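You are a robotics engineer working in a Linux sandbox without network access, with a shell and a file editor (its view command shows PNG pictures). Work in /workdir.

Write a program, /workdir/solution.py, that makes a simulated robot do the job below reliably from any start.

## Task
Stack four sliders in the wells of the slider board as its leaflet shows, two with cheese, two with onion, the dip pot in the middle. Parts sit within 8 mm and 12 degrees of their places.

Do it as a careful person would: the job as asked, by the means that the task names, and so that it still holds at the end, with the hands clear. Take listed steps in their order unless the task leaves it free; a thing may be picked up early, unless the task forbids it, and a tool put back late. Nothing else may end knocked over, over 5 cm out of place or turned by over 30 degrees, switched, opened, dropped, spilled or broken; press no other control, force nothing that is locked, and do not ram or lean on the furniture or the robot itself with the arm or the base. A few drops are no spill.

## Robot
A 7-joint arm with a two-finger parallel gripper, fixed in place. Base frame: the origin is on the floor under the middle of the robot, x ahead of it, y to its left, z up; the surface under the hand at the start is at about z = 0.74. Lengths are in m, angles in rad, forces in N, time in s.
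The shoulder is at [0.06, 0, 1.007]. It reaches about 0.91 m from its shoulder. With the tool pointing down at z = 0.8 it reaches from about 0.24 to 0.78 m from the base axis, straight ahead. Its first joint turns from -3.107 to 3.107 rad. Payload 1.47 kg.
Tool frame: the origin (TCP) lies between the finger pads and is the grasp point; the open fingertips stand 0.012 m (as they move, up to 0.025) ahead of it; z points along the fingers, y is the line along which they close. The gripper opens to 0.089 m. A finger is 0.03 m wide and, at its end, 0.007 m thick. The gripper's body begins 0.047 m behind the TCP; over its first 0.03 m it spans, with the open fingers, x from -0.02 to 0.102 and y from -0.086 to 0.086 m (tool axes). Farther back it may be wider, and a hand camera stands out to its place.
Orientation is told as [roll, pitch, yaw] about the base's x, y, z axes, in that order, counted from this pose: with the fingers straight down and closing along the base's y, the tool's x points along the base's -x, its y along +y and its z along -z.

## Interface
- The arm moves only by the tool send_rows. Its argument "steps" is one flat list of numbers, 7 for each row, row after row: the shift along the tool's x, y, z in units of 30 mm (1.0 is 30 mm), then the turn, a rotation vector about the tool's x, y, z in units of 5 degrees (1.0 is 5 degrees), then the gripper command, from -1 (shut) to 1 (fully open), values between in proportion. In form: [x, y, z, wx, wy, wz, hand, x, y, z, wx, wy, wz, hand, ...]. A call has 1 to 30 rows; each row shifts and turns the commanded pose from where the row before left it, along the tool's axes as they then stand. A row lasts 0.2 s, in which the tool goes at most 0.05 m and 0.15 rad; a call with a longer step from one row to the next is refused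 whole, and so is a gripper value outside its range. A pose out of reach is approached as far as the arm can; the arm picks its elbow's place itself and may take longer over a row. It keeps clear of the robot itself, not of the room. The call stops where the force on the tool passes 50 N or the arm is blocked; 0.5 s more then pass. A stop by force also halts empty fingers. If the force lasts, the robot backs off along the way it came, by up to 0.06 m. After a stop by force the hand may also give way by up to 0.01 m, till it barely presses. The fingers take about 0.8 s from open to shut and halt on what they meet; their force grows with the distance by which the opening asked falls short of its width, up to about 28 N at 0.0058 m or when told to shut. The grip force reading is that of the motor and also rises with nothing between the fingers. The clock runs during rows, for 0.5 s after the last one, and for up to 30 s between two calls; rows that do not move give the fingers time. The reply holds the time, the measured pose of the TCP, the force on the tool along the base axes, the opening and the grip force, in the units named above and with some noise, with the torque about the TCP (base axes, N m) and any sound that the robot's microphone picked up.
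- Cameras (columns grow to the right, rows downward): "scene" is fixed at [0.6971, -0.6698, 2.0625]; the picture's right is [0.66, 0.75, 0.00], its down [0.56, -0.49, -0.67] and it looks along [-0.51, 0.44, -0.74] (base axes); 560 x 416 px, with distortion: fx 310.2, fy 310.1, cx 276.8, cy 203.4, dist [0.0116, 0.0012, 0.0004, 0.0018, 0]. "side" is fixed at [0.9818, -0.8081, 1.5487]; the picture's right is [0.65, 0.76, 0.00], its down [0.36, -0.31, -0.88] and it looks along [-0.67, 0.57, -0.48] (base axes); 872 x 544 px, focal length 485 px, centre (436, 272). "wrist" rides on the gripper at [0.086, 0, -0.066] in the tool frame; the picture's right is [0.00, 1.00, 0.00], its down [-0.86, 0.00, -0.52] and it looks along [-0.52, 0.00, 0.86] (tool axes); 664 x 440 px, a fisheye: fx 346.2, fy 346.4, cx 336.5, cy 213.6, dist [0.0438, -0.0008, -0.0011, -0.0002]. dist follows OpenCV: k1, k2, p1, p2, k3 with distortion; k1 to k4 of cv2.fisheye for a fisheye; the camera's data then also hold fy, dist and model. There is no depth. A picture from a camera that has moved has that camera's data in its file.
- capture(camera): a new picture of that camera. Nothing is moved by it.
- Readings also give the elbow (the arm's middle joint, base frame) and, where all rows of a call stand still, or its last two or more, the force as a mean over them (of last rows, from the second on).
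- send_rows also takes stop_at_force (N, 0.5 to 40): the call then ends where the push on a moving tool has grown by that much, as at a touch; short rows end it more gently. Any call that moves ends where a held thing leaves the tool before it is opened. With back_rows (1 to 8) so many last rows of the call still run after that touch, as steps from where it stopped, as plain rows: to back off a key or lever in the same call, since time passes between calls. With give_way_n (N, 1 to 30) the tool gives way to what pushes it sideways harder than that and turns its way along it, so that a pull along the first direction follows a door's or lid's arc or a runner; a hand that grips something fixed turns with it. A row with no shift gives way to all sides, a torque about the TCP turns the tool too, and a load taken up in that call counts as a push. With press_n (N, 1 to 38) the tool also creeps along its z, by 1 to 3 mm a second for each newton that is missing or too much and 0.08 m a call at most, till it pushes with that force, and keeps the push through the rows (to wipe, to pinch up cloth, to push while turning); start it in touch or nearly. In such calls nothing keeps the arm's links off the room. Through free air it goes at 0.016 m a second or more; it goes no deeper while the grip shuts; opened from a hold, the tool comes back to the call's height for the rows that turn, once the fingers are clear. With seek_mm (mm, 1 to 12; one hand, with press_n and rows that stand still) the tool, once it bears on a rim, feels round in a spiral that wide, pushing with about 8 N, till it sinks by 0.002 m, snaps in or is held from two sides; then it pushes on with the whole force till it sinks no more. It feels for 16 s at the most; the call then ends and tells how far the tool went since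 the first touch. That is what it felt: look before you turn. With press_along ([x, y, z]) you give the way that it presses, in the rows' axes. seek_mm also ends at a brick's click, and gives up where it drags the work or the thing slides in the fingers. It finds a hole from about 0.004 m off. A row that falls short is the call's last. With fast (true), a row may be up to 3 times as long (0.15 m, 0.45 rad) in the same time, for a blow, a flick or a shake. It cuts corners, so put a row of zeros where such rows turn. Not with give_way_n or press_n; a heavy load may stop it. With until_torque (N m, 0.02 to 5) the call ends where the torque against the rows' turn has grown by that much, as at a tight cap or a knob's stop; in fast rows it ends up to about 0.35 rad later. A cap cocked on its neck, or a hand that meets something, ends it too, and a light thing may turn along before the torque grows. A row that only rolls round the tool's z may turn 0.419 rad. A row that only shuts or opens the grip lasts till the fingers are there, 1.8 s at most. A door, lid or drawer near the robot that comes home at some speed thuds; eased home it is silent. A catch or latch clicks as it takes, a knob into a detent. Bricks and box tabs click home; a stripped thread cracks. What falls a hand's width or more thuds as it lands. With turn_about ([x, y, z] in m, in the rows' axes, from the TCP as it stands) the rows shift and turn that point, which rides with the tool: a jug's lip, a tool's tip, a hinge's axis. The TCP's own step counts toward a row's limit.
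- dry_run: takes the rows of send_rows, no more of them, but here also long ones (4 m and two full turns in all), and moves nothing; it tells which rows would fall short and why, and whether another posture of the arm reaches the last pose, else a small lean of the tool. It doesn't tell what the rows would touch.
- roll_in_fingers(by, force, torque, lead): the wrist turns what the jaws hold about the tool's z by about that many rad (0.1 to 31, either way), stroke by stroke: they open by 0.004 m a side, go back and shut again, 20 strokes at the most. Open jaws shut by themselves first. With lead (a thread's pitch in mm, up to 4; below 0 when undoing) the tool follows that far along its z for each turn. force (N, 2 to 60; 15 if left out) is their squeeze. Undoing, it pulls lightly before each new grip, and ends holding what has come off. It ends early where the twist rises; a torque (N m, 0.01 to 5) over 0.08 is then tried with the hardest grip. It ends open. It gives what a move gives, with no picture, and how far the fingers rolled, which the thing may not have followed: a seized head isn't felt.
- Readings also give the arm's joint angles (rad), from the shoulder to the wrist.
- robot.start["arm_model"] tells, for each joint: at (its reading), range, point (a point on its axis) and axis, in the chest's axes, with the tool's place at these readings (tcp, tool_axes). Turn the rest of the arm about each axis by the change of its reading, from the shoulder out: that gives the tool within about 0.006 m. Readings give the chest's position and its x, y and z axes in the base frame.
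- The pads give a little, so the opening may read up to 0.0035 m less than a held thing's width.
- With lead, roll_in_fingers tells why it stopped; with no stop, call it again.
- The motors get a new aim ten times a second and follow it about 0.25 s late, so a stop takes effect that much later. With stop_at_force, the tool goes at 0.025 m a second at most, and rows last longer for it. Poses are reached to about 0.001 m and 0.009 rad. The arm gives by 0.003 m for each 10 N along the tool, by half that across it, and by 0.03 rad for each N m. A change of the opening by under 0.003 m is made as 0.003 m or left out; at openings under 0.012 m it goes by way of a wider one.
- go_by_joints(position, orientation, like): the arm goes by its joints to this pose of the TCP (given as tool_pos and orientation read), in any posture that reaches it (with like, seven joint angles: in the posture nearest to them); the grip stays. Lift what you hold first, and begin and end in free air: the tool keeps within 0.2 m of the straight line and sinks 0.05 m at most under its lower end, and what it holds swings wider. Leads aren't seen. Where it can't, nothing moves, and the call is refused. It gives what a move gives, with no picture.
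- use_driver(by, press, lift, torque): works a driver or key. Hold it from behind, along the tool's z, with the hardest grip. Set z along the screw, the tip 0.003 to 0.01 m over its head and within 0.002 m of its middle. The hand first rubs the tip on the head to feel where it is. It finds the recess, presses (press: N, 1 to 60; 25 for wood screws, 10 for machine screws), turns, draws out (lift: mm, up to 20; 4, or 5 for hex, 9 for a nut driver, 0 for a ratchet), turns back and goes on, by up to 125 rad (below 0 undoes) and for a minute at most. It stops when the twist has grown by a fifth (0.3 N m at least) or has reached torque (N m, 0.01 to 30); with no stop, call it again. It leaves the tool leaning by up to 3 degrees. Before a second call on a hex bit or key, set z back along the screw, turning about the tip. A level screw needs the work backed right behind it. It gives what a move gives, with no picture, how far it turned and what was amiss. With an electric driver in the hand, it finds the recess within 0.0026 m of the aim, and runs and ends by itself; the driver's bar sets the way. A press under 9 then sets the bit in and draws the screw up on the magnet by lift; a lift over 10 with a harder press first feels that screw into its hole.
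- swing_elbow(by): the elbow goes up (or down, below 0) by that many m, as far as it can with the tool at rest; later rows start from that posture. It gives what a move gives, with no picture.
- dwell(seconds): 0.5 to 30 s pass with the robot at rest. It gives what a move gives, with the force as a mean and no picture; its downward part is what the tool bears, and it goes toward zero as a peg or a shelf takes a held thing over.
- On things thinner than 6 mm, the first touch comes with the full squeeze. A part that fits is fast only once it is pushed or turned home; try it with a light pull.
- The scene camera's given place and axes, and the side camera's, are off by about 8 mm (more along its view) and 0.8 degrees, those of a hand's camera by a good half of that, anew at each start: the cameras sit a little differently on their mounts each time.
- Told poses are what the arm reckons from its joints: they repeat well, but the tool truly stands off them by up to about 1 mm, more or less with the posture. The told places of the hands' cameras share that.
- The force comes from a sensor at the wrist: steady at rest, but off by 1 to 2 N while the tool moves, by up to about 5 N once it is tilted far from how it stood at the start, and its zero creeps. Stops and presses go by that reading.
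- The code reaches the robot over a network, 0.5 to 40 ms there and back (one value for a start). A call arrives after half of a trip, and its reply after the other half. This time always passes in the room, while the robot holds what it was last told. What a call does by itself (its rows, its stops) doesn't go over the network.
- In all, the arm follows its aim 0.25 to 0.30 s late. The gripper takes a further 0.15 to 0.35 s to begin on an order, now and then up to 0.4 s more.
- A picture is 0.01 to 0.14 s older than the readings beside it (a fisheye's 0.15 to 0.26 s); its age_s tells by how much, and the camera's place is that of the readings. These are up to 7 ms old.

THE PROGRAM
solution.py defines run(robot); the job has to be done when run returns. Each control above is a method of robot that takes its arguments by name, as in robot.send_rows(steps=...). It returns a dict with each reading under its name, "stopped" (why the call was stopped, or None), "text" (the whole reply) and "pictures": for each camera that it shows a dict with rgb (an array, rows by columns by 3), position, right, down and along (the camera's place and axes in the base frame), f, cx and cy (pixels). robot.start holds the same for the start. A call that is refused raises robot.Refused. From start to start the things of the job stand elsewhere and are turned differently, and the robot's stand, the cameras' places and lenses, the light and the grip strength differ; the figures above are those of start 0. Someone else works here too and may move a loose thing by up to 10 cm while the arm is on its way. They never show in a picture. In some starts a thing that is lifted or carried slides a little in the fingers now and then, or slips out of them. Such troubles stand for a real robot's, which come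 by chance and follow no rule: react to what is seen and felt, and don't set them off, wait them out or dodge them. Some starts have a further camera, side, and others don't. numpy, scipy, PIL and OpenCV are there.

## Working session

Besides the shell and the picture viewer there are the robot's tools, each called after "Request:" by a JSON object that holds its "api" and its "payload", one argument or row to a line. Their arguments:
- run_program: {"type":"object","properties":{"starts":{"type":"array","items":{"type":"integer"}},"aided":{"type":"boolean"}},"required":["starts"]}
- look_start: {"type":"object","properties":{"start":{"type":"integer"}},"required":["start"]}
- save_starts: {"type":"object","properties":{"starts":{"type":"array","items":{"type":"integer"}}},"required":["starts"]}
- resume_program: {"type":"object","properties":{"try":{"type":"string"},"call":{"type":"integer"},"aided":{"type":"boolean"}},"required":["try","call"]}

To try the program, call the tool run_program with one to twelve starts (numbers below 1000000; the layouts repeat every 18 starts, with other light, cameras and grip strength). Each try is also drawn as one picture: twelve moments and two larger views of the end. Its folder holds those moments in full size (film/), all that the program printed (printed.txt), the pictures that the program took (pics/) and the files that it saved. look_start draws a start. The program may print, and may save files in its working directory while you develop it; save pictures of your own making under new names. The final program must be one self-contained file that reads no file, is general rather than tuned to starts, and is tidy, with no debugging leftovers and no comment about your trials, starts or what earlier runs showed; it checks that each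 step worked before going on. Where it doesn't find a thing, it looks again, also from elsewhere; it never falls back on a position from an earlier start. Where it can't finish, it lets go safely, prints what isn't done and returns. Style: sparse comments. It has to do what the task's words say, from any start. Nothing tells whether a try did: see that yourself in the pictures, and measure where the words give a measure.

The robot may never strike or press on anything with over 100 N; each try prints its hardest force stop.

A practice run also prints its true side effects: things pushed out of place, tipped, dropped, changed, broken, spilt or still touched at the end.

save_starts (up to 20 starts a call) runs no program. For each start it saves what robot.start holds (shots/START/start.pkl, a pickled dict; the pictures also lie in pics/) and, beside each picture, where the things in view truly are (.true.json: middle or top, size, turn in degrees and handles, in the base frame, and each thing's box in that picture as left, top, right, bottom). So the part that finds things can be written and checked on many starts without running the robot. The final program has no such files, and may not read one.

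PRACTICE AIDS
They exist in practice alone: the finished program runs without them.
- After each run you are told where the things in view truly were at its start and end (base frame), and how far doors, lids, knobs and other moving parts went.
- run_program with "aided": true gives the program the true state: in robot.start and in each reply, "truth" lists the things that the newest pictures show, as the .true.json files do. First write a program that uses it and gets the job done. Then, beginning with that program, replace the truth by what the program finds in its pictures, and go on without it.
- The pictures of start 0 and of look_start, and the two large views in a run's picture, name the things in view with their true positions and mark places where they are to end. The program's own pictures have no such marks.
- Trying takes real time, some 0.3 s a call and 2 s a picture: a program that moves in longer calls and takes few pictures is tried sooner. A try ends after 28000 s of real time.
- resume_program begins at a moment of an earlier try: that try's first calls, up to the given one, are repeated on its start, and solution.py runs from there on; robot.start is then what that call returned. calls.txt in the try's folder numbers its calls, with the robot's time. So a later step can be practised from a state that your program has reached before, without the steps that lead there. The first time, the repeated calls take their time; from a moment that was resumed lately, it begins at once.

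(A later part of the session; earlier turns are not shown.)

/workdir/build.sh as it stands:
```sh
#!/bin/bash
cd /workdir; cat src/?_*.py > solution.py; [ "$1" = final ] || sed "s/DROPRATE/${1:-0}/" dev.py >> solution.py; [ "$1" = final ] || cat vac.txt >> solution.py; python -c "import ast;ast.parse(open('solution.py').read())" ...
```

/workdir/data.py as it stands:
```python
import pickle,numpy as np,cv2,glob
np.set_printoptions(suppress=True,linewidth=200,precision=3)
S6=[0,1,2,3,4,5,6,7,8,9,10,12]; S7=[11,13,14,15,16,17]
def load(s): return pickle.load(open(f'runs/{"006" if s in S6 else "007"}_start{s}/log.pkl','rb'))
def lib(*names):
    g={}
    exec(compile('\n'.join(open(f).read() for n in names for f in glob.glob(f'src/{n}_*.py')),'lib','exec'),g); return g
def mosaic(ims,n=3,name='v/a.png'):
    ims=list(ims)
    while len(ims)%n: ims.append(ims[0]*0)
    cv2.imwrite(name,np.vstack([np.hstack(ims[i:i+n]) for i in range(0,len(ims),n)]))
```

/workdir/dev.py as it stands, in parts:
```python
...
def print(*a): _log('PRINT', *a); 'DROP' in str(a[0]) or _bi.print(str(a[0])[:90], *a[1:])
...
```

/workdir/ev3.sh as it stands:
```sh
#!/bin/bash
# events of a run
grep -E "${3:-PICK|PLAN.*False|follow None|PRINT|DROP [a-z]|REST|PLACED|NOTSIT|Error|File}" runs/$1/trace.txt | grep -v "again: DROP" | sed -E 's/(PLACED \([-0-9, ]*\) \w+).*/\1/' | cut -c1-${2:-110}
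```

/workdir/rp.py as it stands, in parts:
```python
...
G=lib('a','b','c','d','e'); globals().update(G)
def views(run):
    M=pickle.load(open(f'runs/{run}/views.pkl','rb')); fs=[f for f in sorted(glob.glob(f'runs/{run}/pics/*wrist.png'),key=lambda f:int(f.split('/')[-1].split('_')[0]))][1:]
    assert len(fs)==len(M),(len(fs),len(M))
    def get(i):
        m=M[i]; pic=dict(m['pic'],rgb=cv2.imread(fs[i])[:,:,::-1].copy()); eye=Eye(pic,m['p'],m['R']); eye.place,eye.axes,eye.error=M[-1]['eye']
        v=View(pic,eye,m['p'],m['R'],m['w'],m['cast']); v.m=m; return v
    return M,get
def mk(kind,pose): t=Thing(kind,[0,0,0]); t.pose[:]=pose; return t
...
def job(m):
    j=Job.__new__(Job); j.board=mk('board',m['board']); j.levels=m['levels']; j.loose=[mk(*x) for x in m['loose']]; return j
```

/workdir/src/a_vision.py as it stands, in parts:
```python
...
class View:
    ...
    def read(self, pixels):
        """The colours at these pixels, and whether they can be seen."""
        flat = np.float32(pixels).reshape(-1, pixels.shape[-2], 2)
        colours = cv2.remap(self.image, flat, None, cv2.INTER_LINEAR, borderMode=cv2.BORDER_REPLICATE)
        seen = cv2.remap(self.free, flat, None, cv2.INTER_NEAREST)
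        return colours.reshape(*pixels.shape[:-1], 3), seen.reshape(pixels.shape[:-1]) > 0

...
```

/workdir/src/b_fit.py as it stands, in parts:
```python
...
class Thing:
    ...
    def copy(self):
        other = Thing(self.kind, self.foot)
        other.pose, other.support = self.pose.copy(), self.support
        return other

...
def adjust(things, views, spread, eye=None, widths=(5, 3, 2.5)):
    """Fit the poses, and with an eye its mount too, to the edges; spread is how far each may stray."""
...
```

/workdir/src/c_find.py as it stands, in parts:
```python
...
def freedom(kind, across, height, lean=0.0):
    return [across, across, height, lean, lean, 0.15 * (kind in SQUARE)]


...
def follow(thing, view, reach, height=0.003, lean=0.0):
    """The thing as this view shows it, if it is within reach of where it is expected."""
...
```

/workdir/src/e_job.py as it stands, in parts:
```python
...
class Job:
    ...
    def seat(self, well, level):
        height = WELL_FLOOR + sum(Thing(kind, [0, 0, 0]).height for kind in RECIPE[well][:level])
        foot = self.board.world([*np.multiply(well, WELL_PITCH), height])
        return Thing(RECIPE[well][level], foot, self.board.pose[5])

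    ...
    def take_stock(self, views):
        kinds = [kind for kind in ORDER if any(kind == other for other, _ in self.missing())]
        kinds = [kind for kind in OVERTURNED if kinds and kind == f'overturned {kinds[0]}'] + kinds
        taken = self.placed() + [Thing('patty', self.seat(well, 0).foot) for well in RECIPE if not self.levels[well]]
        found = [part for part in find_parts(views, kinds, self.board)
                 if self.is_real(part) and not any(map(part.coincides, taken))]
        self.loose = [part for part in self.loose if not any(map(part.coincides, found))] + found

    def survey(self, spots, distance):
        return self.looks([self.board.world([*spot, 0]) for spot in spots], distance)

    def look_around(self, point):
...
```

```bash
cd /workdir && python es.py 1 '029*' '022*' '023*' '019*' '030*' | tail; cat > on2.py <<'E'
# sits + hold on onions, old versus new edge
from rp import *
import re,sys,os
from multiprocessing import Pool
def one(run):
    cv2.setNumThreads(1); out=[]
    try: M,get=views(run)
    except Exception as e: return out
    for i,m in enumerate(M):
        if m['board'] is None: continue
        held=m['held'] and m['held'][0]=='onion'
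        prev=M[i-1]['held'] and M[i-1]['held'][0]=='onion' and not m['held']
        if not(held or prev): continue
        v=get(i); j=job(m); row=[]
        for sk in ({}, {'onion':(.5,-1,1)}):
            G['SKINS'].clear(); G['SKINS'].update(sk)
            if held:
                t=mk(*m['held']); s=t.copy(); adjust([s],[v],freedom('onion',.001,.001),widths=(4,3,2.5)); row.append([s.support,*(s.foot-t.foot)*1000,0])
            else:
                w=[w for w in ((1,1),(1,-1)) if m['levels'][w]==3]
                if not w: continue
                t=j.seat(w[-1],2); s=follow(t,v,.01,height=.001,lean=.03); row.append([s.support,*(s.foot-t.foot)*1000,np.degrees(s.lean)] if s else [np.nan]*5)
        if row: out.append((bool(held),row))
    return out
if __name__=='__main__':
    runs=[r.split('/')[-1] for g in sys.argv[1:] for r in sorted(glob.glob('runs/'+g)) if os.path.exists(r+'/views.pkl')]
    with Pool(2) as p: R=[x for o in p.imap(one,runs) for x in o]
    for h in (True,False):
        A=np.array([r[1] for r in R if r[0]==h]); print('held' if h else 'sits',len(A),'none',np.isnan(A[...,0]).sum(0),'\nmean',np.nanmean(A,0),'\nmin sup',np.nanmin(A[...,0],0),'\nmax',np.nanmax(abs(A),0))
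E
python on2.py '029*' '030*' '03[2-9]*' '04*' '052*' '053*'
```

```text
029_start134 1.0 {} [('top', [126.0, 799.0, 744.0], np.float64(0.97))]
019_start26 1.0 {} [('top', [126.0, 798.0, 742.0], np.float64(0.96))]
40 {(1.0, 'miss'): 0, (1.0, 'odd'): 2} 16.490103645000005
held 77 none [0 0] 
mean [[ 0.772 -0.083 -0.134 -0.294  0.   ]
 [ 0.76  -0.552 -0.576 -0.626  0.   ]] 
min sup [0.436 0.347] 
max [[0.909 0.86  1.149 0.905 0.   ]
 [0.904 1.574 1.536 2.354 0.   ]]
sits 76 none [0 0] 
mean [[0.781 0.277 0.246 0.323 0.696]
 [0.893 0.173 0.193 1.208 0.916]] 
min sup [0.537 0.559] 
max [[0.96  1.145 1.263 0.932 1.359]
 [0.984 1.029 1.258 1.865 1.597]]
```

```bash
cd /workdir && python - <<'E'
def sub(f,a,b,n=1):
    s=open(f).read(); assert s.count(a)>=1,(f,a); open(f,'w').write(s.replace(a,b) if n==0 else s.replace(a,b,n))
f='src/e_job.py'
sub(f,"""        self.loose = [part for part in self.loose if not any(map(part.coincides, found))] + found
""","""        self.loose = [part for part in self.loose if not any(map(part.coincides, found))] + found
        # There is one pot; glare on a tray can pass for another.
        for part in sorted((part for part in self.loose if 'pot' in part.kind), key=lambda part: part.support)[:-1]:
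            self.loose.remove(part)
""")
E
python es.py 1.3 '029_start103' '029_start134' '029_start68'; awk 'length>120' src/*.py; ./build.sh 0.5; cp -r src bak/src_054
```

```text
029_start134 1.3 {} [('top', [126.0, 799.0, 745.0], np.float64(0.96))]
3 {(1.3, 'miss'): 0, (1.3, 'odd'): 1} 13.040651551000002
1340 solution.py
```

Request:
{"api": "run_program", "payload": {
  "starts": [44,45,46,48,49,50],
  "aided": true
}}

```text
start 44: the program ran to its end; ended at 852 s after 618 calls; force stops 0; side effects: none; picture: runs/054_start44/film.png
truly, at the start (base frame, m): slider board middle [0.282, 0.598, 0.748], turned -47.0 degrees; dip pot middle [0.191, 0.501, 0.755], turned 54.0 degrees; bun base middle [0.014, 0.562, 0.752], turned 136.0 degrees; grilled patty middle [0.249, 0.339, 0.751], turned 135.0 degrees; cheese square middle [0.308, 0.28, 0.751], turned -45.0 degrees; bun top middle [-0.047, 0.621, 0.756], turned 136.0 degrees; bun base middle [0.071, 0.621, 0.752], turned -154.0 degrees; grilled patty middle [0.307, 0.398, 0.751], turned 170.0 degrees; cheese square middle [0.367, 0.338, 0.751], turned -39.0 degrees; bun top middle [0.011, 0.68, 0.756], turned -174.0 degrees; bun base middle [0.129, 0.681, 0.752], turned -84.0 degrees; grilled patty middle [0.353, 0.224, 0.747], turned 38.0 degrees; onion slice middle [0.425, 0.397, 0.752], turned -33.0 degrees; bun top middle [0.115, 0.471, 0.752], turned 154.0 degrees; bun base middle [0.187, 0.74, 0.752], turned -14.0 degrees; grilled patty middle [0.425, 0.515, 0.751], turned -120.0 degrees
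truly, at the end (base frame, m): slider board middle [0.282, 0.598, 0.748], turned -47.0 degrees; dip pot middle [0.282, 0.597, 0.767], turned 26.0 degrees; bun base middle [0.286, 0.672, 0.76], turned 83.0 degrees; grilled patty middle [0.356, 0.595, 0.775], turned 117.0 degrees; cheese square middle [0.28, 0.524, 0.784], turned -137.0 degrees; bun top middle [0.285, 0.672, 0.801], turned 79.0 degrees; bun base middle [0.28, 0.525, 0.76], turned 160.0 degrees; grilled patty middle [0.209, 0.601, 0.775], turned 154.0 degrees; cheese square middle [0.209, 0.601, 0.784], turned -137.0 degrees; bun top middle [0.28, 0.524, 0.799], turned 134.0 degrees; bun base middle [0.21, 0.602, 0.76], turned -158.0 degrees; grilled patty middle [0.278, 0.527, 0.775], turned 87.0 degrees; onion slice middle [0.357, 0.596, 0.785], turned -119.0 degrees; bun top middle [0.356, 0.595, 0.801], turned 114.0 degrees; bun base middle [0.356, 0.596, 0.76], turned -52.0 degrees; grilled patty middle [0.285, 0.672, 0.775], turned -154.0 degrees
Trying again: the fingers met something beside the cheese.
Done: four sliders and the dip pot are on the board.

start 45: the program ran to its end; ended at 1162 s after 864 calls; force stops 0; side effects: none; picture: runs/054_start45/film.png
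truly, at the start (base frame, m): slider board middle [0.451, 0.493, 0.748], turned 132.0 degrees; dip pot middle [0.274, 0.406, 0.755], turned -12.0 degrees; bun base middle [0.18, 0.45, 0.752], turned 136.0 degrees; grilled patty middle [0.48, 0.257, 0.751], turned 80.0 degrees; cheese square middle [0.497, 0.167, 0.751], turned -46.0 degrees; bun top middle [0.12, 0.509, 0.756], turned 136.0 degrees; bun base middle [0.238, 0.51, 0.752], turned -154.0 degrees; grilled patty middle [0.321, 0.331, 0.747], turned -175.0 degrees; cheese square middle [0.557, 0.225, 0.751], turned -40.0 degrees; bun top middle [0.178, 0.568, 0.756], turned -174.0 degrees; bun base middle [0.296, 0.569, 0.752], turned -84.0 degrees; grilled patty middle [0.559, 0.343, 0.751], turned -156.0 degrees; onion slice middle [0.617, 0.283, 0.752], turned -34.0 degrees; bun top middle [0.236, 0.628, 0.756], turned -124.0 degrees; bun base middle [0.354, 0.628, 0.752], turned -14.0 degrees; grilled patty middle [0.618, 0.401, 0.751], turned -121.0 degrees
truly, at the end (base frame, m): slider board middle [0.451, 0.492, 0.748], turned 132.0 degrees; dip pot middle [0.451, 0.492, 0.767], turned 169.0 degrees; bun base middle [0.377, 0.497, 0.76], turned 120.0 degrees; grilled patty middle [0.446, 0.418, 0.775], turned -2.0 degrees; cheese square middle [0.447, 0.419, 0.784], turned -49.0 degrees; bun top middle [0.319, 0.504, 0.768], turned 133.0 degrees; bun base middle [0.446, 0.419, 0.76], turned 176.0 degrees; grilled patty middle [0.378, 0.497, 0.775], turned 174.0 degrees; cheese square middle [0.377, 0.496, 0.784], turned 41.0 degrees; bun top middle [0.455, 0.566, 0.801], turned 154.0 degrees; bun base middle [0.524, 0.488, 0.76], turned -118.0 degrees; grilled patty middle [0.524, 0.488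, 0.775], turned -152.0 degrees; onion slice middle [0.525, 0.488, 0.785], turned -20.0 degrees; bun top middle [0.447, 0.418, 0.799], turned -157.0 degrees; bun base middle [0.455, 0.566, 0.76], turned -98.0 degrees; grilled patty middle [0.455, 0.565, 0.775], turned -63.0 degrees
Trying again: the patty is no longer where it was seen.
Trying again: the bun top is no longer where it was seen.
Trying again: the bun top is no longer where it was seen.
Trying again: the bun top is no longer where it was seen.
Trying again: the bun top is no longer where it was seen.
Trying again: the bun top is no longer where it was seen.
Trying again: the bun top is no longer where it was seen.
Trying again: the bun top is no longer where it was seen.
Trying again: the bun top is no longer where it was seen.
Trying again: the bun top is no longer where it was seen.
Trying again: the bun top is no longer where it was seen.
Stopping: the bun top could not be placed.
Not done: 1 x bun top

start 46: the program ran to its end; ended at 1002 s after 713 calls; force stops 0; side effects: none; picture: runs/054_start46/film.png
truly, at the start (base frame, m): slider board middle [0.311, 0.562, 0.748], turned -52.0 degrees; dip pot middle [0.178, 0.496, 0.755], turned -59.0 degrees; bun base middle [0.108, 0.431, 0.748], turned 138.0 degrees; grilled patty middle [0.311, 0.321, 0.751], turned 137.0 degrees; cheese square middle [0.372, 0.264, 0.751], turned -43.0 degrees; bun top middle [-0.014, 0.578, 0.756], turned 136.0 degrees; bun base middle [0.067, 0.542, 0.752], turned -137.0 degrees; grilled patty middle [0.24, 0.409, 0.747], turned 81.0 degrees; cheese square middle [0.429, 0.324, 0.751], turned -37.0 degrees; bun top middle [0.044, 0.637, 0.756], turned -174.0 degrees; bun base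 middle [0.162, 0.638, 0.752], turned -84.0 degrees; grilled patty middle [0.407, 0.426, 0.751], turned -80.0 degrees; onion slice middle [0.485, 0.385, 0.752], turned -31.0 degrees; bun top middle [0.102, 0.696, 0.756], turned -124.0 degrees; bun base middle [0.22, 0.697, 0.752], turned -14.0 degrees; grilled patty middle [0.481, 0.503, 0.751], turned -118.0 degrees
truly, at the end (base frame, m): slider board middle [0.31, 0.562, 0.748], turned -52.0 degrees; dip pot middle [0.31, 0.563, 0.767], turned 105.0 degrees; bun base middle [0.301, 0.49, 0.76], turned 135.0 degrees; grilled patty middle [0.384, 0.554, 0.775], turned 123.0 degrees; cheese square middle [0.302, 0.49, 0.784], turned -53.0 degrees; bun top middle [0.238, 0.572, 0.799], turned -89.0 degrees; bun base middle [0.237, 0.572, 0.76], turned 172.0 degrees; grilled patty middle [0.238, 0.572, 0.775], turned 70.0 degrees; cheese square middle [0.236, 0.571, 0.784], turned -143.0 degrees; bun top middle [0.319, 0.636, 0.801], turned 132.0 degrees; bun base middle [0.32, 0.636, 0.76], turned -70.0 degrees; grilled patty middle [0.302, 0.49, 0.775], turned -94.0 degrees; onion slice middle [0.384, 0.556, 0.785], turned -35.0 degrees; bun top middle [0.302, 0.49, 0.799], turned -173.0 degrees; bun base middle [0.383, 0.555, 0.76], turned -54.0 degrees; grilled patty middle [0.319, 0.635, 0.775], turned -130.0 degrees
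Trying again: the bun base is no longer where it was seen.
Done: four sliders and the dip pot are on the board.

start 48: the program ran to its end; ended at 924 s after 679 calls; force stops 0; side effects: none; picture: runs/054_start48/film.png
truly, at the start (base frame, m): slider board middle [0.308, 0.556, 0.748], turned -47.0 degrees; dip pot middle [0.252, 0.411, 0.755], turned 154.0 degrees; bun base middle [0.181, 0.47, 0.748], turned 168.0 degrees; grilled patty middle [0.323, 0.346, 0.751], turned 136.0 degrees; cheese square middle [0.384, 0.288, 0.751], turned -44.0 degrees; bun top middle [0.077, 0.589, 0.756], turned 42.0 degrees; bun base middle [0.152, 0.644, 0.752], turned -158.0 degrees; grilled patty middle [0.38, 0.406, 0.751], turned 171.0 degrees; cheese square middle [0.441, 0.348, 0.751], turned -38.0 degrees; bun top middle [0.072, 0.681, 0.756], turned 34.0 degrees; bun base middle [0.213, 0.7, 0.752], turned -88.0 degrees; grilled patty middle [0.438, 0.466, 0.751], turned -154.0 degrees; onion slice middle [0.498, 0.408, 0.752], turned -32.0 degrees; bun top middle [0.157, 0.762, 0.756], turned -128.0 degrees; bun base middle [0.275, 0.756, 0.752], turned -18.0 degrees; grilled patty middle [0.618, 0.402, 0.747], turned 124.0 degrees
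truly, at the end (base frame, m): slider board middle [0.307, 0.556, 0.748], turned -47.0 degrees; dip pot middle [0.307, 0.557, 0.767], turned -167.0 degrees; bun base middle [0.381, 0.555, 0.76], turned 154.0 degrees; grilled patty middle [0.381, 0.554, 0.775], turned 126.0 degrees; cheese square middle [0.305, 0.483, 0.784], turned -47.0 degrees; bun top middle [0.381, 0.555, 0.801], turned -3.0 degrees; bun base middle [0.304, 0.485, 0.76], turned 164.0 degrees; grilled patty middle [0.234, 0.56, 0.775], turned 137.0 degrees; cheese square middle [0.234, 0.56, 0.784], turned -48.0 degrees; bun top middle [0.306, 0.484, 0.799], turned -12.0 degrees; bun base middle [0.234, 0.56, 0.76], turned -122.0 degrees; grilled patty middle [0.31, 0.63, 0.775], turned -134.0 degrees; onion slice middle [0.311, 0.63, 0.785], turned -126.0 degrees; bun top middle [0.234, 0.56, 0.799], turned -168.0 degrees; bun base middle [0.31, 0.63, 0.76], turned -52.0 degrees; grilled patty middle [0.305, 0.483, 0.775], turned 123.0 degrees
Trying again: the patty leans too far and has to be set down first.
Trying again: the patty is no longer where it was seen.
Done: four sliders and the dip pot are on the board.

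start 49: the program ran to its end; ended at 1066 s after 812 calls; force stops 0; side effects: none; picture: runs/054_start49/film.png
truly, at the start (base frame, m): slider board middle [0.354, 0.45, 0.748], turned -48.0 degrees; dip pot middle [0.272, 0.295, 0.755], turned 145.0 degrees; bun base middle [0.102, 0.437, 0.752], turned 137.0 degrees; grilled patty middle [0.31, 0.18, 0.751], turned 135.0 degrees; cheese square middle [0.37, 0.121, 0.751], turned -45.0 degrees; bun top middle [0.088, 0.544, 0.756], turned 28.0 degrees; bun base middle [0.159, 0.497, 0.752], turned -153.0 degrees; grilled patty middle [0.369, 0.239, 0.751], turned 170.0 degrees; cheese square middle [0.428, 0.18, 0.751], turned -39.0 degrees; bun top middle [0.168, 0.343, 0.752], turned 133.0 degrees; bun base middle [0.216, 0.557, 0.752], turned -83.0 degrees; grilled patty middle [0.427, 0.298, 0.751], turned -155.0 degrees; onion slice middle [0.487, 0.239, 0.752], turned -33.0 degrees; bun top middle [0.155, 0.615, 0.756], turned -123.0 degrees; bun base middle [0.273, 0.618, 0.752], turned -13.0 degrees; grilled patty middle [0.486, 0.357, 0.751], turned -120.0 degrees
truly, at the end (base frame, m): slider board middle [0.354, 0.45, 0.748], turned -48.0 degrees; dip pot middle [0.354, 0.451, 0.767], turned 131.0 degrees; bun base middle [0.282, 0.454, 0.76], turned 94.0 degrees; grilled patty middle [0.351, 0.378, 0.775], turned 141.0 degrees; cheese square middle [0.282, 0.455, 0.784], turned -48.0 degrees; bun top middle [0.358, 0.524, 0.801], turned 29.0 degrees; bun base middle [0.358, 0.524, 0.76], turned -177.0 degrees; grilled patty middle [0.428, 0.447, 0.775], turned 148.0 degrees; cheese square middle [0.351, 0.376, 0.784], turned -138.0 degrees; bun top middle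 [0.427, 0.446, 0.801], turned 100.0 degrees; bun base middle [0.351, 0.378, 0.76], turned -116.0 degrees; grilled patty middle [0.282, 0.455, 0.775], turned -152.0 degrees; onion slice middle [0.429, 0.448, 0.785], turned -20.0 degrees; bun top middle [0.351, 0.378, 0.799], turned 144.0 degrees; bun base middle [0.429, 0.448, 0.76], turned -50.0 degrees; grilled patty middle [0.357, 0.525, 0.775], turned -118.0 degrees
Trying again: it is unclear how the patty lies.
Trying again: the cheese slipped out of the fingers.
Done: four sliders and the dip pot are on the board.

start 50: the program ran to its end; ended at 1157 s after 849 calls; force stops 0; side effects: none; picture: runs/054_start50/film.png
truly, at the start (base frame, m): slider board middle [0.428, 0.526, 0.748], turned -43.0 degrees; dip pot middle [0.222, 0.35, 0.755], turned -161.0 degrees; bun base middle [0.174, 0.519, 0.752], turned 132.0 degrees; grilled patty middle [0.256, 0.424, 0.747], turned -112.0 degrees; cheese square middle [0.455, 0.201, 0.751], turned -44.0 degrees; bun top middle [0.118, 0.581, 0.756], turned 132.0 degrees; bun base middle [0.236, 0.575, 0.752], turned -158.0 degrees; grilled patty middle [0.334, 0.356, 0.747], turned -100.0 degrees; cheese square middle [0.513, 0.26, 0.751], turned -38.0 degrees; bun top middle [0.179, 0.637, 0.756], turned -178.0 degrees; bun base middle [0.297, 0.63, 0.752], turned -88.0 degrees; grilled patty middle [0.511, 0.378, 0.751], turned -154.0 degrees; onion slice middle [0.571, 0.32, 0.752], turned -32.0 degrees; bun top middle [0.241, 0.693, 0.756], turned -128.0 degrees; bun base middle [0.359, 0.686, 0.752], turned -18.0 degrees; grilled patty middle [0.568, 0.438, 0.751], turned -119.0 degrees
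truly, at the end (base frame, m): slider board middle [0.428, 0.526, 0.748], turned -43.0 degrees; dip pot middle [0.429, 0.526, 0.767], turned -174.0 degrees; bun base middle [0.354, 0.524, 0.76], turned 165.0 degrees; grilled patty middle [0.355, 0.524, 0.775], turned -129.0 degrees; cheese square middle [0.432, 0.453, 0.784], turned -43.0 degrees; bun top middle [0.425, 0.6, 0.801], turned 17.0 degrees; bun base middle [0.426, 0.602, 0.76], turned 176.0 degrees; grilled patty middle [0.431, 0.453, 0.775], turned -97.0 degrees; cheese square middle [0.355, 0.523, 0.784], turned -42.0 degrees; bun top middle [0.502, 0.53, 0.801], turned 150.0 degrees; bun base middle [0.433, 0.454, 0.76], turned -110.0 degrees; grilled patty middle [0.502, 0.529, 0.775], turned -119.0 degrees; onion slice middle [0.503, 0.531, 0.785], turned -17.0 degrees; bun top middle [0.432, 0.452, 0.799], turned -157.0 degrees; bun base middle [0.502, 0.531, 0.76], turned -90.0 degrees; grilled patty middle [0.425, 0.602, 0.775], turned -120.0 degrees
Trying again: the cheese is no longer where it was seen.
Trying again: the bun top is no longer where it was seen.
Trying again: the fingers met something beside the overturned bun top.
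Trying again: the fingers met something beside the overturned bun top.
Trying again: the fingers met something beside the overturned bun top.
Trying again: the fingers met something beside the overturned bun top.
Trying again: the fingers met something beside the overturned bun top.
Trying again: the overturned bun top is no longer where it was seen.
Trying again: the overturned bun top is no longer where it was seen.
Trying again: the overturned bun top is no longer where it was seen.
Trying again: the fingers met something beside the overturned bun top.
Trying again: the fingers met something beside the overturned bun top.
Stopping: the overturned bun top could not be placed.
Not done: 1 x bun top
```

```bash
cd /workdir && for r in 054_start45 054_start50; do echo == $r; ./ev3.sh $r 120 "PICK|PLAN|follow (None|top|overt)|settle|PRINT|DROP [a-z]|REST|PLACED|NOTSIT|PIC" | awk '/DROP top/{n=NR} {a[NR]=$0} END{for(i=n;i<=NR&&i<n+40;i++)print a[i]}' | awk '/PIC [0-9]/{printf "%s ", $3; next}{print}'; done
```

```text
== 054_start45
1024.1 DROP top [0.32  0.499 0.778] d 3 h 0.803
141 142 143 1038.8 follow top [455.1, 565.7, 788.5] lean 0.4 sup 0.94 ERR [0.1, -0.2, 0.0] tilt 0
1038.8 follow top [525.0, 487.5, 788.8] lean 0.0 sup 0.95 ERR [78.0, 69.5, 2.3] tilt 0
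1038.8 follow top [447.1, 418.1, 786.9] lean 0.3 sup 0.92 ERR [0.1, 0.1, 0.4] tilt 0
1038.8 PICK top [323.8, 500.0, 750.3] lean 0.0 sup 0.68 ERR [4.8, -4.0, -5.2] tilt 37
1038.8 PLAN twist -60 tilt 0 rel 0 roll 0 seats True gap 10.2
144 1042.5 follow None top [323.8, 500.0, 750.3] lean 0.0 sup 0.68 ERR [4.8, -4.0, -5.2] tilt 37
1042.5 PRINT Trying again: the bun top is no longer where it was seen.
145 146 147 1052.6 follow top [455.2, 566.0, 788.6] lean 0.4 sup 0.95 ERR [0.1, 0.0, 0.1] tilt 0
1052.6 follow top [525.1, 487.8, 788.8] lean 0.1 sup 0.95 ERR [78.1, 69.8, 2.3] tilt 0
1052.6 follow top [447.2, 418.3, 786.9] lean 0.4 sup 0.91 ERR [0.1, 0.4, 0.4] tilt 0
1052.6 PICK top [323.7, 500.2, 750.4] lean 0.0 sup 0.70 ERR [4.7, -3.8, -5.1] tilt 37
1052.6 PLAN twist -60 tilt 0 rel 0 roll 0 seats True gap 10.5
148 1057.1 follow None top [323.7, 500.2, 750.4] lean 0.0 sup 0.70 ERR [4.7, -3.8, -5.1] tilt 37
1057.1 PRINT Trying again: the bun top is no longer where it was seen.
149 150 151 1067.2 follow top [455.1, 565.6, 788.6] lean 0.4 sup 0.95 ERR [0.0, -0.3, 0.1] tilt 0
1067.2 follow top [524.9, 487.3, 788.8] lean 0.0 sup 0.96 ERR [77.9, 69.3, 2.3] tilt 0
1067.2 follow top [446.9, 417.9, 786.9] lean 0.4 sup 0.92 ERR [-0.1, -0.0, 0.4] tilt 0
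1067.2 PICK top [323.5, 500.3, 750.8] lean 0.0 sup 0.71 ERR [4.5, -3.7, -4.7] tilt 37
1067.2 PLAN twist -60 tilt 0 rel 0 roll 0 seats True gap 10.0
152 1071.8 follow None top [323.5, 500.3, 750.8] lean 0.0 sup 0.71 ERR [4.5, -3.7, -4.7] tilt 37
1071.8 PRINT Trying again: the bun top is no longer where it was seen.
153 154 155 1081.0 follow top [455.1, 565.8, 788.5] lean 0.4 sup 0.95 ERR [0.1, -0.1, 0.0] tilt 0
1081.0 follow top [525.1, 487.6, 788.8] lean 0.1 sup 0.95 ERR [78.1, 69.6, 2.3] tilt 0
1081.0 follow top [447.2, 418.1, 786.9] lean 0.4 sup 0.92 ERR [0.1, 0.2, 0.4] tilt 0
== 054_start50
 722.8 DROP top [0.405 0.636 0.767] d 2 h 0.805
100 101 102  738.0 follow top [432.6, 451.8, 787.4] lean 0.4 sup 0.94 ERR [0.5, -0.1, 0.9] tilt 0
 738.0 PICK top [177.5, 638.2, 741.7] lean 0.0 sup 0.98 ERR [-1.5, 1.2, -1.8] tilt 0
 738.0 PLAN twist 0 tilt 0 rel 0 roll 0 seats True gap 23.5
103  741.3 follow top [180.0, 636.1, 743.3] lean 0.0 sup 0.95 ERR [1.0, -0.9, -0.2] tilt 0
 741.3 settle_pose top [180.0, 636.1, 743.4] lean 0.0 sup 0.95 ERR [1.0, -0.9, -0.1] tilt 0
104  747.1 follow top [180.0, 636.5, 744.2] lean 0.0 sup 0.93 ERR [1.0, -0.5, 0.7] tilt 0
 747.1 settle_pose top [180.0, 636.4, 744.1] lean 0.0 sup 0.93 ERR [1.0, -0.6, 0.6] tilt 0
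105  769.7 PLACED (1, -1) top
106  772.4 follow top [503.1, 529.7, 789.3] lean 0.1 sup 0.98 ERR [1.1, -0.3, 0.8] tilt 0
 772.4 follow top [432.3, 451.9, 787.4] lean 0.4 sup 0.90 ERR [0.2, -0.0, 0.9] tilt 0
 772.4 PICK top [115.1, 582.0, 741.4] lean 0.0 sup 0.96 ERR [-2.9, 1.0, -2.1] tilt 0
 772.4 PLAN twist 0 tilt 2 rel 2 roll 0 seats True gap 122.4
107  776.5 follow top [118.4, 580.7, 743.4] lean 0.0 sup 0.97 ERR [0.4, -0.3, -0.1] tilt 0
 776.5 settle_pose top [118.4, 580.9, 743.8] lean 0.0 sup 0.97 ERR [0.4, -0.1, 0.3] tilt 0
108  781.5 follow None top [118.4, 580.9, 743.8] lean 0.0 sup 0.97 ERR [-55.6, 34.9, 0.3] tilt 0
 781.5 PRINT Trying again: the bun top is no longer where it was seen.
109 110 111  793.6 follow top [503.2, 530.0, 789.4] lean 0.1 sup 0.97 ERR [1.2, -0.0, 0.9] tilt 0
 793.6 follow top [432.5, 452.1, 787.3] lean 0.5 sup 0.92 ERR [0.5, 0.2, 0.8] tilt 0
 793.6 PICK top [174.3, 545.6, 742.5] lean 0.0 sup 0.98 ERR [0.3, -0.4, -1.0] tilt 0
 793.6 PLAN twist 0 tilt 2 rel 2 roll 0 seats True gap 57.4
112  796.9 follow top [174.3, 545.6, 743.5] lean 0.0 sup 0.97 ERR [0.3, -0.4, -0.0] tilt 0
 796.9 settle_pose top [174.3, 545.7, 743.6] lean 0.0 sup 0.97 ERR [0.3, -0.3, 0.1] tilt 0
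113  801.9 follow top [174.8, 545.9, 744.2] lean 0.0 sup 0.93 ERR [0.8, -0.1, 0.7] tilt 0
 801.9 settle_pose top [174.6, 545.8, 744.1] lean 0.0 sup 0.93 ERR [0.6, -0.2, 0.6] tilt 0
114 
```

```bash
cd /workdir && wc -l src/*.py && cat build.sh && ls
```

```text
  127 src/a_vision.py
  216 src/b_fit.py
  168 src/c_find.py
  141 src/d_arm.py
  557 src/e_job.py
 1209 total
#!/bin/bash
cd /workdir; cat src/?_*.py > solution.py; [ "$1" = final ] || sed "s/DROPRATE/${1:-0}/" dev.py >> solution.py; [ "$1" = final ] || cat vac.txt >> solution.py; python -c "import ast;ast.parse(open('solution.py').read())" && wc -l solution.py
bak
base.py
bs.py
build.sh
cal.pkl
chk.py
cs.py
data.py
dev.py
es.py
ev.pkl
ev.py
ev2.py
ev3.sh
fn.py
fnv.py
g1.py
g2.py
gs.py
hs.py
lf.py
lp.py
m2.py
m3.py
mm.py
mo.py
mos.py
ob.py
on.py
on2.py
pics
rp.py
runs
sc.py
sd.py
shots
solution.py
src
st0.py
st1.py
st2.py
start0
sv.py
t1.py
t2.py
t3.py
t4.py
t5.py
t6.py
t7.py
t8.py
tp.py
tr.sh
ts.py
v
vac.py
vac.txt
wb.py
x1.py
x10.py
x11.py
x2.py
x3.py
x4.py
x5.py
x6.py
x7.py
x8.py
x9.py
```

```bash
cd /workdir && cat src/a_vision.py src/b_fit.py
```

```text
"""Stack four sliders and the dip pot on the slider board, guided by the wrist camera and by touch."""
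import copy
from collections import Counter

import cv2
import numpy as np
from scipy.spatial.transform import Rotation

TABLE = 0.74
MM = 0.001


def turn(vector):
    return cv2.Rodrigues(np.asarray(vector, float))[0]


def about_z(angle):
    return turn([0, 0, angle])


def unit(angle):
    return np.stack([np.cos(angle), np.sin(angle), 0 * np.asarray(angle)], -1)


def wrap(angle, period=2 * np.pi):
    return (angle + period / 2) % period - period / 2


def yaw_of(rotation):
    return np.arctan2(rotation[1, 0] - rotation[0, 1], rotation[0, 0] + rotation[1, 1])


def tip_length(opening):
    """How far the fingertips stand ahead of the TCP."""
    return np.sqrt(0.055 ** 2 - (opening / 2 - 0.0089) ** 2) - 0.0297


def table_grey(rgb):
    """Samples of the coolest colour that covers much of the picture."""
    samples = cv2.blur(rgb, (5, 5))[::3, ::3].reshape(-1, 3) + 1
    lit = (samples.max(1) < 250) & (samples.min(1) > 50)
    samples = samples[lit] if lit.mean() > 0.05 else samples
    warmth = samples[:, 0] / samples[:, 2]
    return samples[warmth < 1.17 * np.percentile(warmth, 12)]


class Eye:
    """The wrist camera's mount on the tool: as it is told, and its error."""

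    def __init__(self, picture, position, rotation):
        axes = np.array([picture['right'], picture['down'], picture['along']]).T
        self.place = rotation.T @ (picture['position'] - position)
        self.axes = Rotation.from_matrix(rotation.T @ axes).as_matrix()
        self.error = np.zeros(6)


class View:
    """A picture as brightness, redness and yellowness, with the table's grey at (1, 0, 0)."""

    def __init__(self, picture, eye=None, position=None, rotation=None, opening=None, cast=None):
        self.picture, self.eye, self.position, self.rotation = picture, eye, position, rotation
        rgb = np.asarray(picture['rgb'], np.float32)
        grey = table_grey(rgb)
        self.cast = np.median(grey / grey[:, 1:2], 0) if cast is None else cast
        balanced = rgb / (self.cast * np.median(grey[:, 1])).astype(np.float32)
        # An overexposed channel is taken to be no darker than the others, so that white stays white.
        balanced += np.clip((rgb - 246) / 6, 0, 1) * (balanced.max(-1, keepdims=True) - balanced)
        r, g, b = np.moveaxis(balanced, -1, 0)
        self.image = cv2.GaussianBlur(np.dstack([(r + g + b) / 3, r - g, g - b]), (0, 0), 0.8)
        self.glare = 240 / np.median(grey[:, 1]) / self.cast
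        self.free = np.ones(rgb.shape[:2], np.uint8)
        self.free[:3] = self.free[-3:] = self.free[:, :3] = self.free[:, -3:] = 0
        if eye is not None:
            self.mask_gripper(opening)

    def camera(self):
        if self.eye is None:
            p = self.picture
            return np.array(p['position']), np.array([p['right'], p['down'], p['along']]).T
        eye = self.eye
        return (self.position + self.rotation @ (eye.place + eye.error[:3]),
                self.rotation @ turn(eye.error[3:]) @ eye.axes)

    def project(self, points):
        place, axes = self.camera()
        p = self.picture
        x, y, z = np.moveaxis((points - place) @ axes, -1, 0)
        r = np.hypot(x, y) + 1e-9
        a = np.arctan2(r, z)
        if self.eye is None:
            a = np.tan(np.minimum(a, 1.4))
        else:
            a = a * np.polyval([*p['dist'][3::-1], 1], np.minimum(a, 1.5) ** 2)
        return np.stack([p['cx'] + p['f'] * a * x / r, p['cy'] + p.get('fy', p['f']) * a * y / r], -1)

    def mask_gripper(self, opening):
        self.free[-len(self.free) // 12:] = 0
        tip, half = tip_length(opening), opening / 2
        for side in (-1, 1):
            for ys, zs in (((0, 0.012), (tip - 0.01, tip + 0.002)), ((0, 0.019), (tip - 0.05, tip - 0.008)),
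                           ((-0.004, 0.034), (tip - 0.07, tip - 0.04)), ((0.01, 0.06), (-0.06, -0.04))):
                box = [[x, side * (half + y), z] for x in (-0.017, 0.017) for y in ys for z in zs]
                self.mask(self.position + np.array(box) @ self.rotation.T)

    def mask(self, points):
        cv2.fillConvexPoly(self.free, cv2.convexHull(np.round(self.project(points)).astype(np.int32)), 0)

    def without(self, things):
        view = copy.copy(self)
        view.free = self.free.copy()
        for thing in things:
            view.mask(thing.world(thing.outline(self, whole=True)[0] * [1.08, 1.08, 1]))
        return view

    def read(self, pixels):
        """The colours at these pixels, and whether they can be seen."""
        flat = np.float32(pixels).reshape(-1, pixels.shape[-2], 2)
        colours = cv2.remap(self.image, flat, None, cv2.INTER_LINEAR, borderMode=cv2.BORDER_REPLICATE)
        seen = cv2.remap(self.free, flat, None, cv2.INTER_NEAREST)
        return colours.reshape(*pixels.shape[:-1], 3), seen.reshape(pixels.shape[:-1]) > 0

    def plan(self, centre, half, z, step):
        """The picture as seen from above on a level plane: points, colours, seen."""
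        ticks = np.arange(-half, half + step / 2, step)
        x, y = np.meshgrid(centre[0] + ticks, centre[1] + ticks)
        points = np.dstack([x, y, np.full_like(x, z)])
        return (points, *self.read(self.project(points)))


# Shapes are (radius, height) profiles in mm; for squares the radius is half the side.
SHAPES = {
    'board': [(90, 17)],
    'pot': [(16.5, 0), (18, 30)],
    'base': [(25, 0), (27.3, 4), (27.9, 11), (27.3, 16)],
    'patty': [(26, 0), (27.5, 3), (27.8, 11), (25.9, 14)],
    'cheese': [(21.7, 0), (21.8, 5)],
    'onion': [(24.3, 0), (24.7, 7)],
    'overturned pot': [(17, 0), (17, 33.5)],
    'top': [(27, 0), (28.1, 3), (28.1, 7), (27.5, 11.5), (25, 16), (20.5, 19.7), (14.5, 22.6), (7, 24.4), (1, 25)],
}
SHAPES.update({f'overturned {bun}': [(radius, SHAPES[bun][-1][1] - height) for radius, height in SHAPES[bun][::-1]]
               for bun in ('base', 'top')})
# How a part looks that has landed badly: a bun upside down has the colours of the other half.
OVERTURNED = {'overturned base': 'top', 'overturned top': 'base', 'overturned pot': 'overturned pot'}
SQUARE = ('board', 'cheese', 'overturned pot')
# The turn after which a part that isn't round offers the same grip.
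PERIODS = {'cheese': np.pi / 2, 'overturned pot': np.pi}
# Edges within the outline: radius, height, and how the colour changes outward.
RINGS = {
    'pot': [(14.7, 30, (1, 0, 0)), (17.9, 30, (-1, 0, 0))],
    'base': [(25.8, 16, (-0.7, 0.7, 0))],
    'overturned top': [(25.5, 25, (-0.7, 0.7, 0))],
    'onion': [(22.75, 7, (-1, 0, 0))],
    'cheese': [(21.8, 5, (0, 0, -1))],
}
# The same change at an outline that could be mistaken for such an edge.
SKINS = {'onion': (0.5, -1, 1)}
WEIGHTS = np.array([0.5, 1, 1], np.float32)


class Thing:
    """A thing's pose: x, y, z of its foot, its lean about x and y, and its yaw."""

    def __init__(self, kind, foot, yaw=0.0):
        self.kind, self.pose = kind, np.array([*foot, 0, 0, yaw], float)
        self.look, self.profile = OVERTURNED.get(kind, kind), np.array(SHAPES[kind]) * MM
        self.radius, self.height = self.profile.max(0)
        self.support = 0.0

    def copy(self):
        other = Thing(self.kind, self.foot)
        other.pose, other.support = self.pose.copy(), self.support
        return other

    @property
    def foot(self):
        return self.pose[:3]

    @property
    def middle(self):
        return self.foot + self.tilt[:, 2] * self.height / 2

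    @property
    def top(self):
        return self.foot + self.tilt[:, 2] * self.height

    @property
    def peak(self):
        return self.top[2] + self.radius * np.sin(self.lean)

    @property
    def lean(self):
        return np.hypot(*self.pose[3:5])

    @property
    def tilt(self):
        return turn([*self.pose[3:5], 0])

    @property
    def rotation(self):
        return self.tilt @ about_z(self.pose[5])

    def moved(self, rotation, pivot, goal):
        """The thing once it is turned about the pivot, and the pivot is taken to the goal."""
        other, rotated = self.copy(), rotation @ self.rotation
        yaw = yaw_of(rotated)
        lean = Rotation.from_matrix(rotated @ about_z(-yaw)).as_rotvec()
        other.pose[:] = *(goal + rotation @ (self.foot - pivot)), *lean[:2], yaw
        return other

    def world(self, points):
        return self.foot + np.asarray(points) @ self.rotation.T

    def distance(self, points):
        """How far points lie outside the thing, as seen from above."""
        local = (np.asarray(points) - self.middle) @ about_z(self.pose[5])[:, :2]
        if self.kind not in SQUARE:
            return np.linalg.norm(local, axis=-1) - self.radius
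        beyond = abs(local) - self.radius
        return np.linalg.norm(np.maximum(beyond, 0), axis=-1) + np.minimum(beyond.max(-1), 0)

    def coincides(self, other):
        apart = other.middle - self.middle
        return self.look == other.look and np.hypot(*apart[:2]) < 0.02 and abs(apart[2]) < max(0.6 * self.height, 0.006)

    def outline(self, view, whole=False):
        """Points of the visible edges in the thing's frame, their outward ways and colour changes."""
        camera = (view.camera()[0] - self.foot) @ self.rotation
        if self.kind in SQUARE:
            count = 24 if self.kind == 'board' else 14
            out = np.repeat(unit(np.arange(4) * np.pi / 2), count, 0)
            slide = np.cross([0, 0, 1], out) * np.tile(np.linspace(-0.9, 0.9, count), 4)[:, None] * self.radius
        else:
            out = unit(np.arange(60) * np.pi / 30)
            slide = 0 * out
        if self.kind == 'overturned pot':
            return self.flank(camera, out + slide / self.radius), out, 0 * out
        radii, heights = self.profile.T
        reach = (radii - (out @ camera)[:, None]) / np.maximum(camera[2] - heights, 0.01)
        radii, heights = self.profile[reach.argmax(1)].T
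        points = [out * radii[:, None] + slide + np.outer(heights, [0, 0, 1])]
        changes = [0 * out + SKINS.get(self.kind, 0)]
        for radius, height, change in RINGS.get(self.kind, []):
            points.append((out * radius + [0, 0, height]) * MM + slide)
            changes.append(0 * out + change)
        if self.kind == 'pot' and not whole:
            points, changes = points[1:], changes[1:]
        return np.vstack(points), np.vstack([out] * len(points)), np.vstack(changes)

    def flank(self, camera, square):
        """A unit square's points, bent onto the visible flank of a pot that lies with its mouth toward its x."""
        along, across, sight = square[:, 0], square[:, 1], camera[1:] - [0, self.radius]
        angle = np.arctan2(*sight) + across * np.arccos(min(self.radius / np.hypot(*sight), 1))
        y, z = (0.0166 + 0.0012 * along) * [np.sin(angle), np.cos(angle)]
        return np.stack([0.015 * along - 0.085 * z, y, 0.0166 + 0.0012 * along + z], -1)


def edge_strength(view, pixels, normals, changes):
    outer, seen_outer = view.read(pixels + normals)
    inner, seen_inner = view.read(pixels - normals)
    step = outer - inner
    strength = np.where(changes.any(-1), np.maximum((step * changes).sum(-1), 0) * 0.5,
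                        np.linalg.norm(step * WEIGHTS, axis=-1))
    return strength, 0.3 + (outer[..., 0] + inner[..., 0]) * 0.35, seen_outer & seen_inner


def edge_lines(thing, view):
    points, out, changes = thing.outline(view)
    pixels = view.project(thing.world(points))
    along = view.project(thing.world(points + np.cross([0, 0, MM], out))) - pixels
    normals = along[:, ::-1] * [-1, 1] / np.linalg.norm(along, axis=1, keepdims=True)
    return points, pixels, normals, changes


def find_edges(thing, view, width):
    """The edge nearest to each outline point, within so many pixels."""
    points, pixels, normals, changes = edge_lines(thing, view)
    offsets = np.arange(-width, width + 0.1, 0.5)
    strength, light, seen = edge_strength(view, pixels[:, None] + offsets[:, None] * normals[:, None],
                                          normals[:, None], changes[:, None])
    strength /= light.mean(1, keepdims=True)
    left, middle, right = strength[:, :-2], strength[:, 1:-1], strength[:, 2:]
    peaks = (middle >= left) & (middle > right)
    best = (peaks * middle * np.exp(-(offsets[1:-1] / width) ** 2)).argmax(1)
    rows = np.arange(len(best))
    left, middle, right = left[rows, best], middle[rows, best], right[rows, best]
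    offset = offsets[1:-1][best] + 0.25 * (left - right) / np.minimum(left - 2 * middle + right, -1e-9)
    seen = seen.all(1)
    weight = (seen & peaks[rows, best]) * np.clip((middle - 0.02) / 0.05, 0, 1)
    offset = np.where(weight > 0, offset, 0)
    return points, pixels + offset[:, None] * normals, normals, weight, seen


def adjust(things, views, spread, eye=None, widths=(5, 3, 2.5)):
    """Fit the poses, and with an eye its mount too, to the edges; spread is how far each may stray."""
    states = [thing.pose for thing in things] + ([eye.error] if eye else [])
    spread = np.concatenate([np.ravel(spread), [0.01] * 3 + [0.012] * 3 if eye else []])
    prior = np.concatenate(states)
    free = np.flatnonzero(spread)

    def put(values):
        for state, part in zip(states, values.reshape(-1, 6)):
            state[:] = part

    def misses():
        return [((view.project(thing.world(points)) - pixels) * normals).sum(1)
                for thing, view, (points, pixels, normals, _, _) in pairs]

    for width in widths:
        pairs = [(thing, view, find_edges(thing, view, width)) for thing in things for view in views]
        weight = np.concatenate([edges[3] for _, _, edges in pairs])
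        values, miss, slopes = np.concatenate(states), np.concatenate(misses()), []
        for index in free:
            put(values + 1e-5 * (np.arange(len(values)) == index))
            slopes.append((np.concatenate(misses()) - miss) / 1e-5 * spread[index])
        slopes, strayed, step = np.array(slopes).T, (values - prior)[free] / spread[free], np.zeros(len(free))
        for scale in (width / 2, width / 3, 0.7, 0.7):
            weighted = slopes.T * weight * 0.3 / (1 + ((miss + slopes @ step) / scale) ** 2)
            step = -np.linalg.solve(weighted @ slopes + np.eye(len(free)), weighted @ miss + strayed)
        values[free] += step * spread[free]
        put(values)
    for thing in things:
        marks = [(edges[3] * np.exp(-(miss / 2) ** 2), edges[4])
                 for (other, _, edges), miss in zip(pairs, misses()) if other is thing]
        hits, seen = np.concatenate(marks, 1)
        thing.support = hits.sum() / max(seen.sum(), (0.15 if thing.kind == 'board' else 0.5) * len(seen) / len(views))


def slide_onto(thing, view, reach, turns=(0,), axes=((1, 0, 0), (0, 1, 0))):
    """Shift the thing along these axes to where its outline lies best on edges."""
    ticks = np.linspace(-reach, reach, 2 * min(int(reach / (0.8 * MM)), 15) + 1)
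    shifts = np.stack(np.meshgrid(*[ticks] * len(axes)), -1).reshape(-1, len(axes)) @ np.array(axes)
    start, best = thing.pose.copy(), (-1, None)
    for angle in turns:
        thing.pose[5] = start[5] + angle
        points, _, normals, changes = edge_lines(thing, view)
        pixels = view.project(thing.world(points) + shifts[:, None])
        strength, light, seen = edge_strength(view, pixels, normals, changes)
        scores = np.where(seen, strength / (strength + 0.1 * light), 0.15).mean(1)
        if scores.max() > best[0]:
            best = scores.max(), thing.pose + [*shifts[scores.argmax()], 0, 0, 0]
    thing.pose[:] = best[1]
    return best[0]
```

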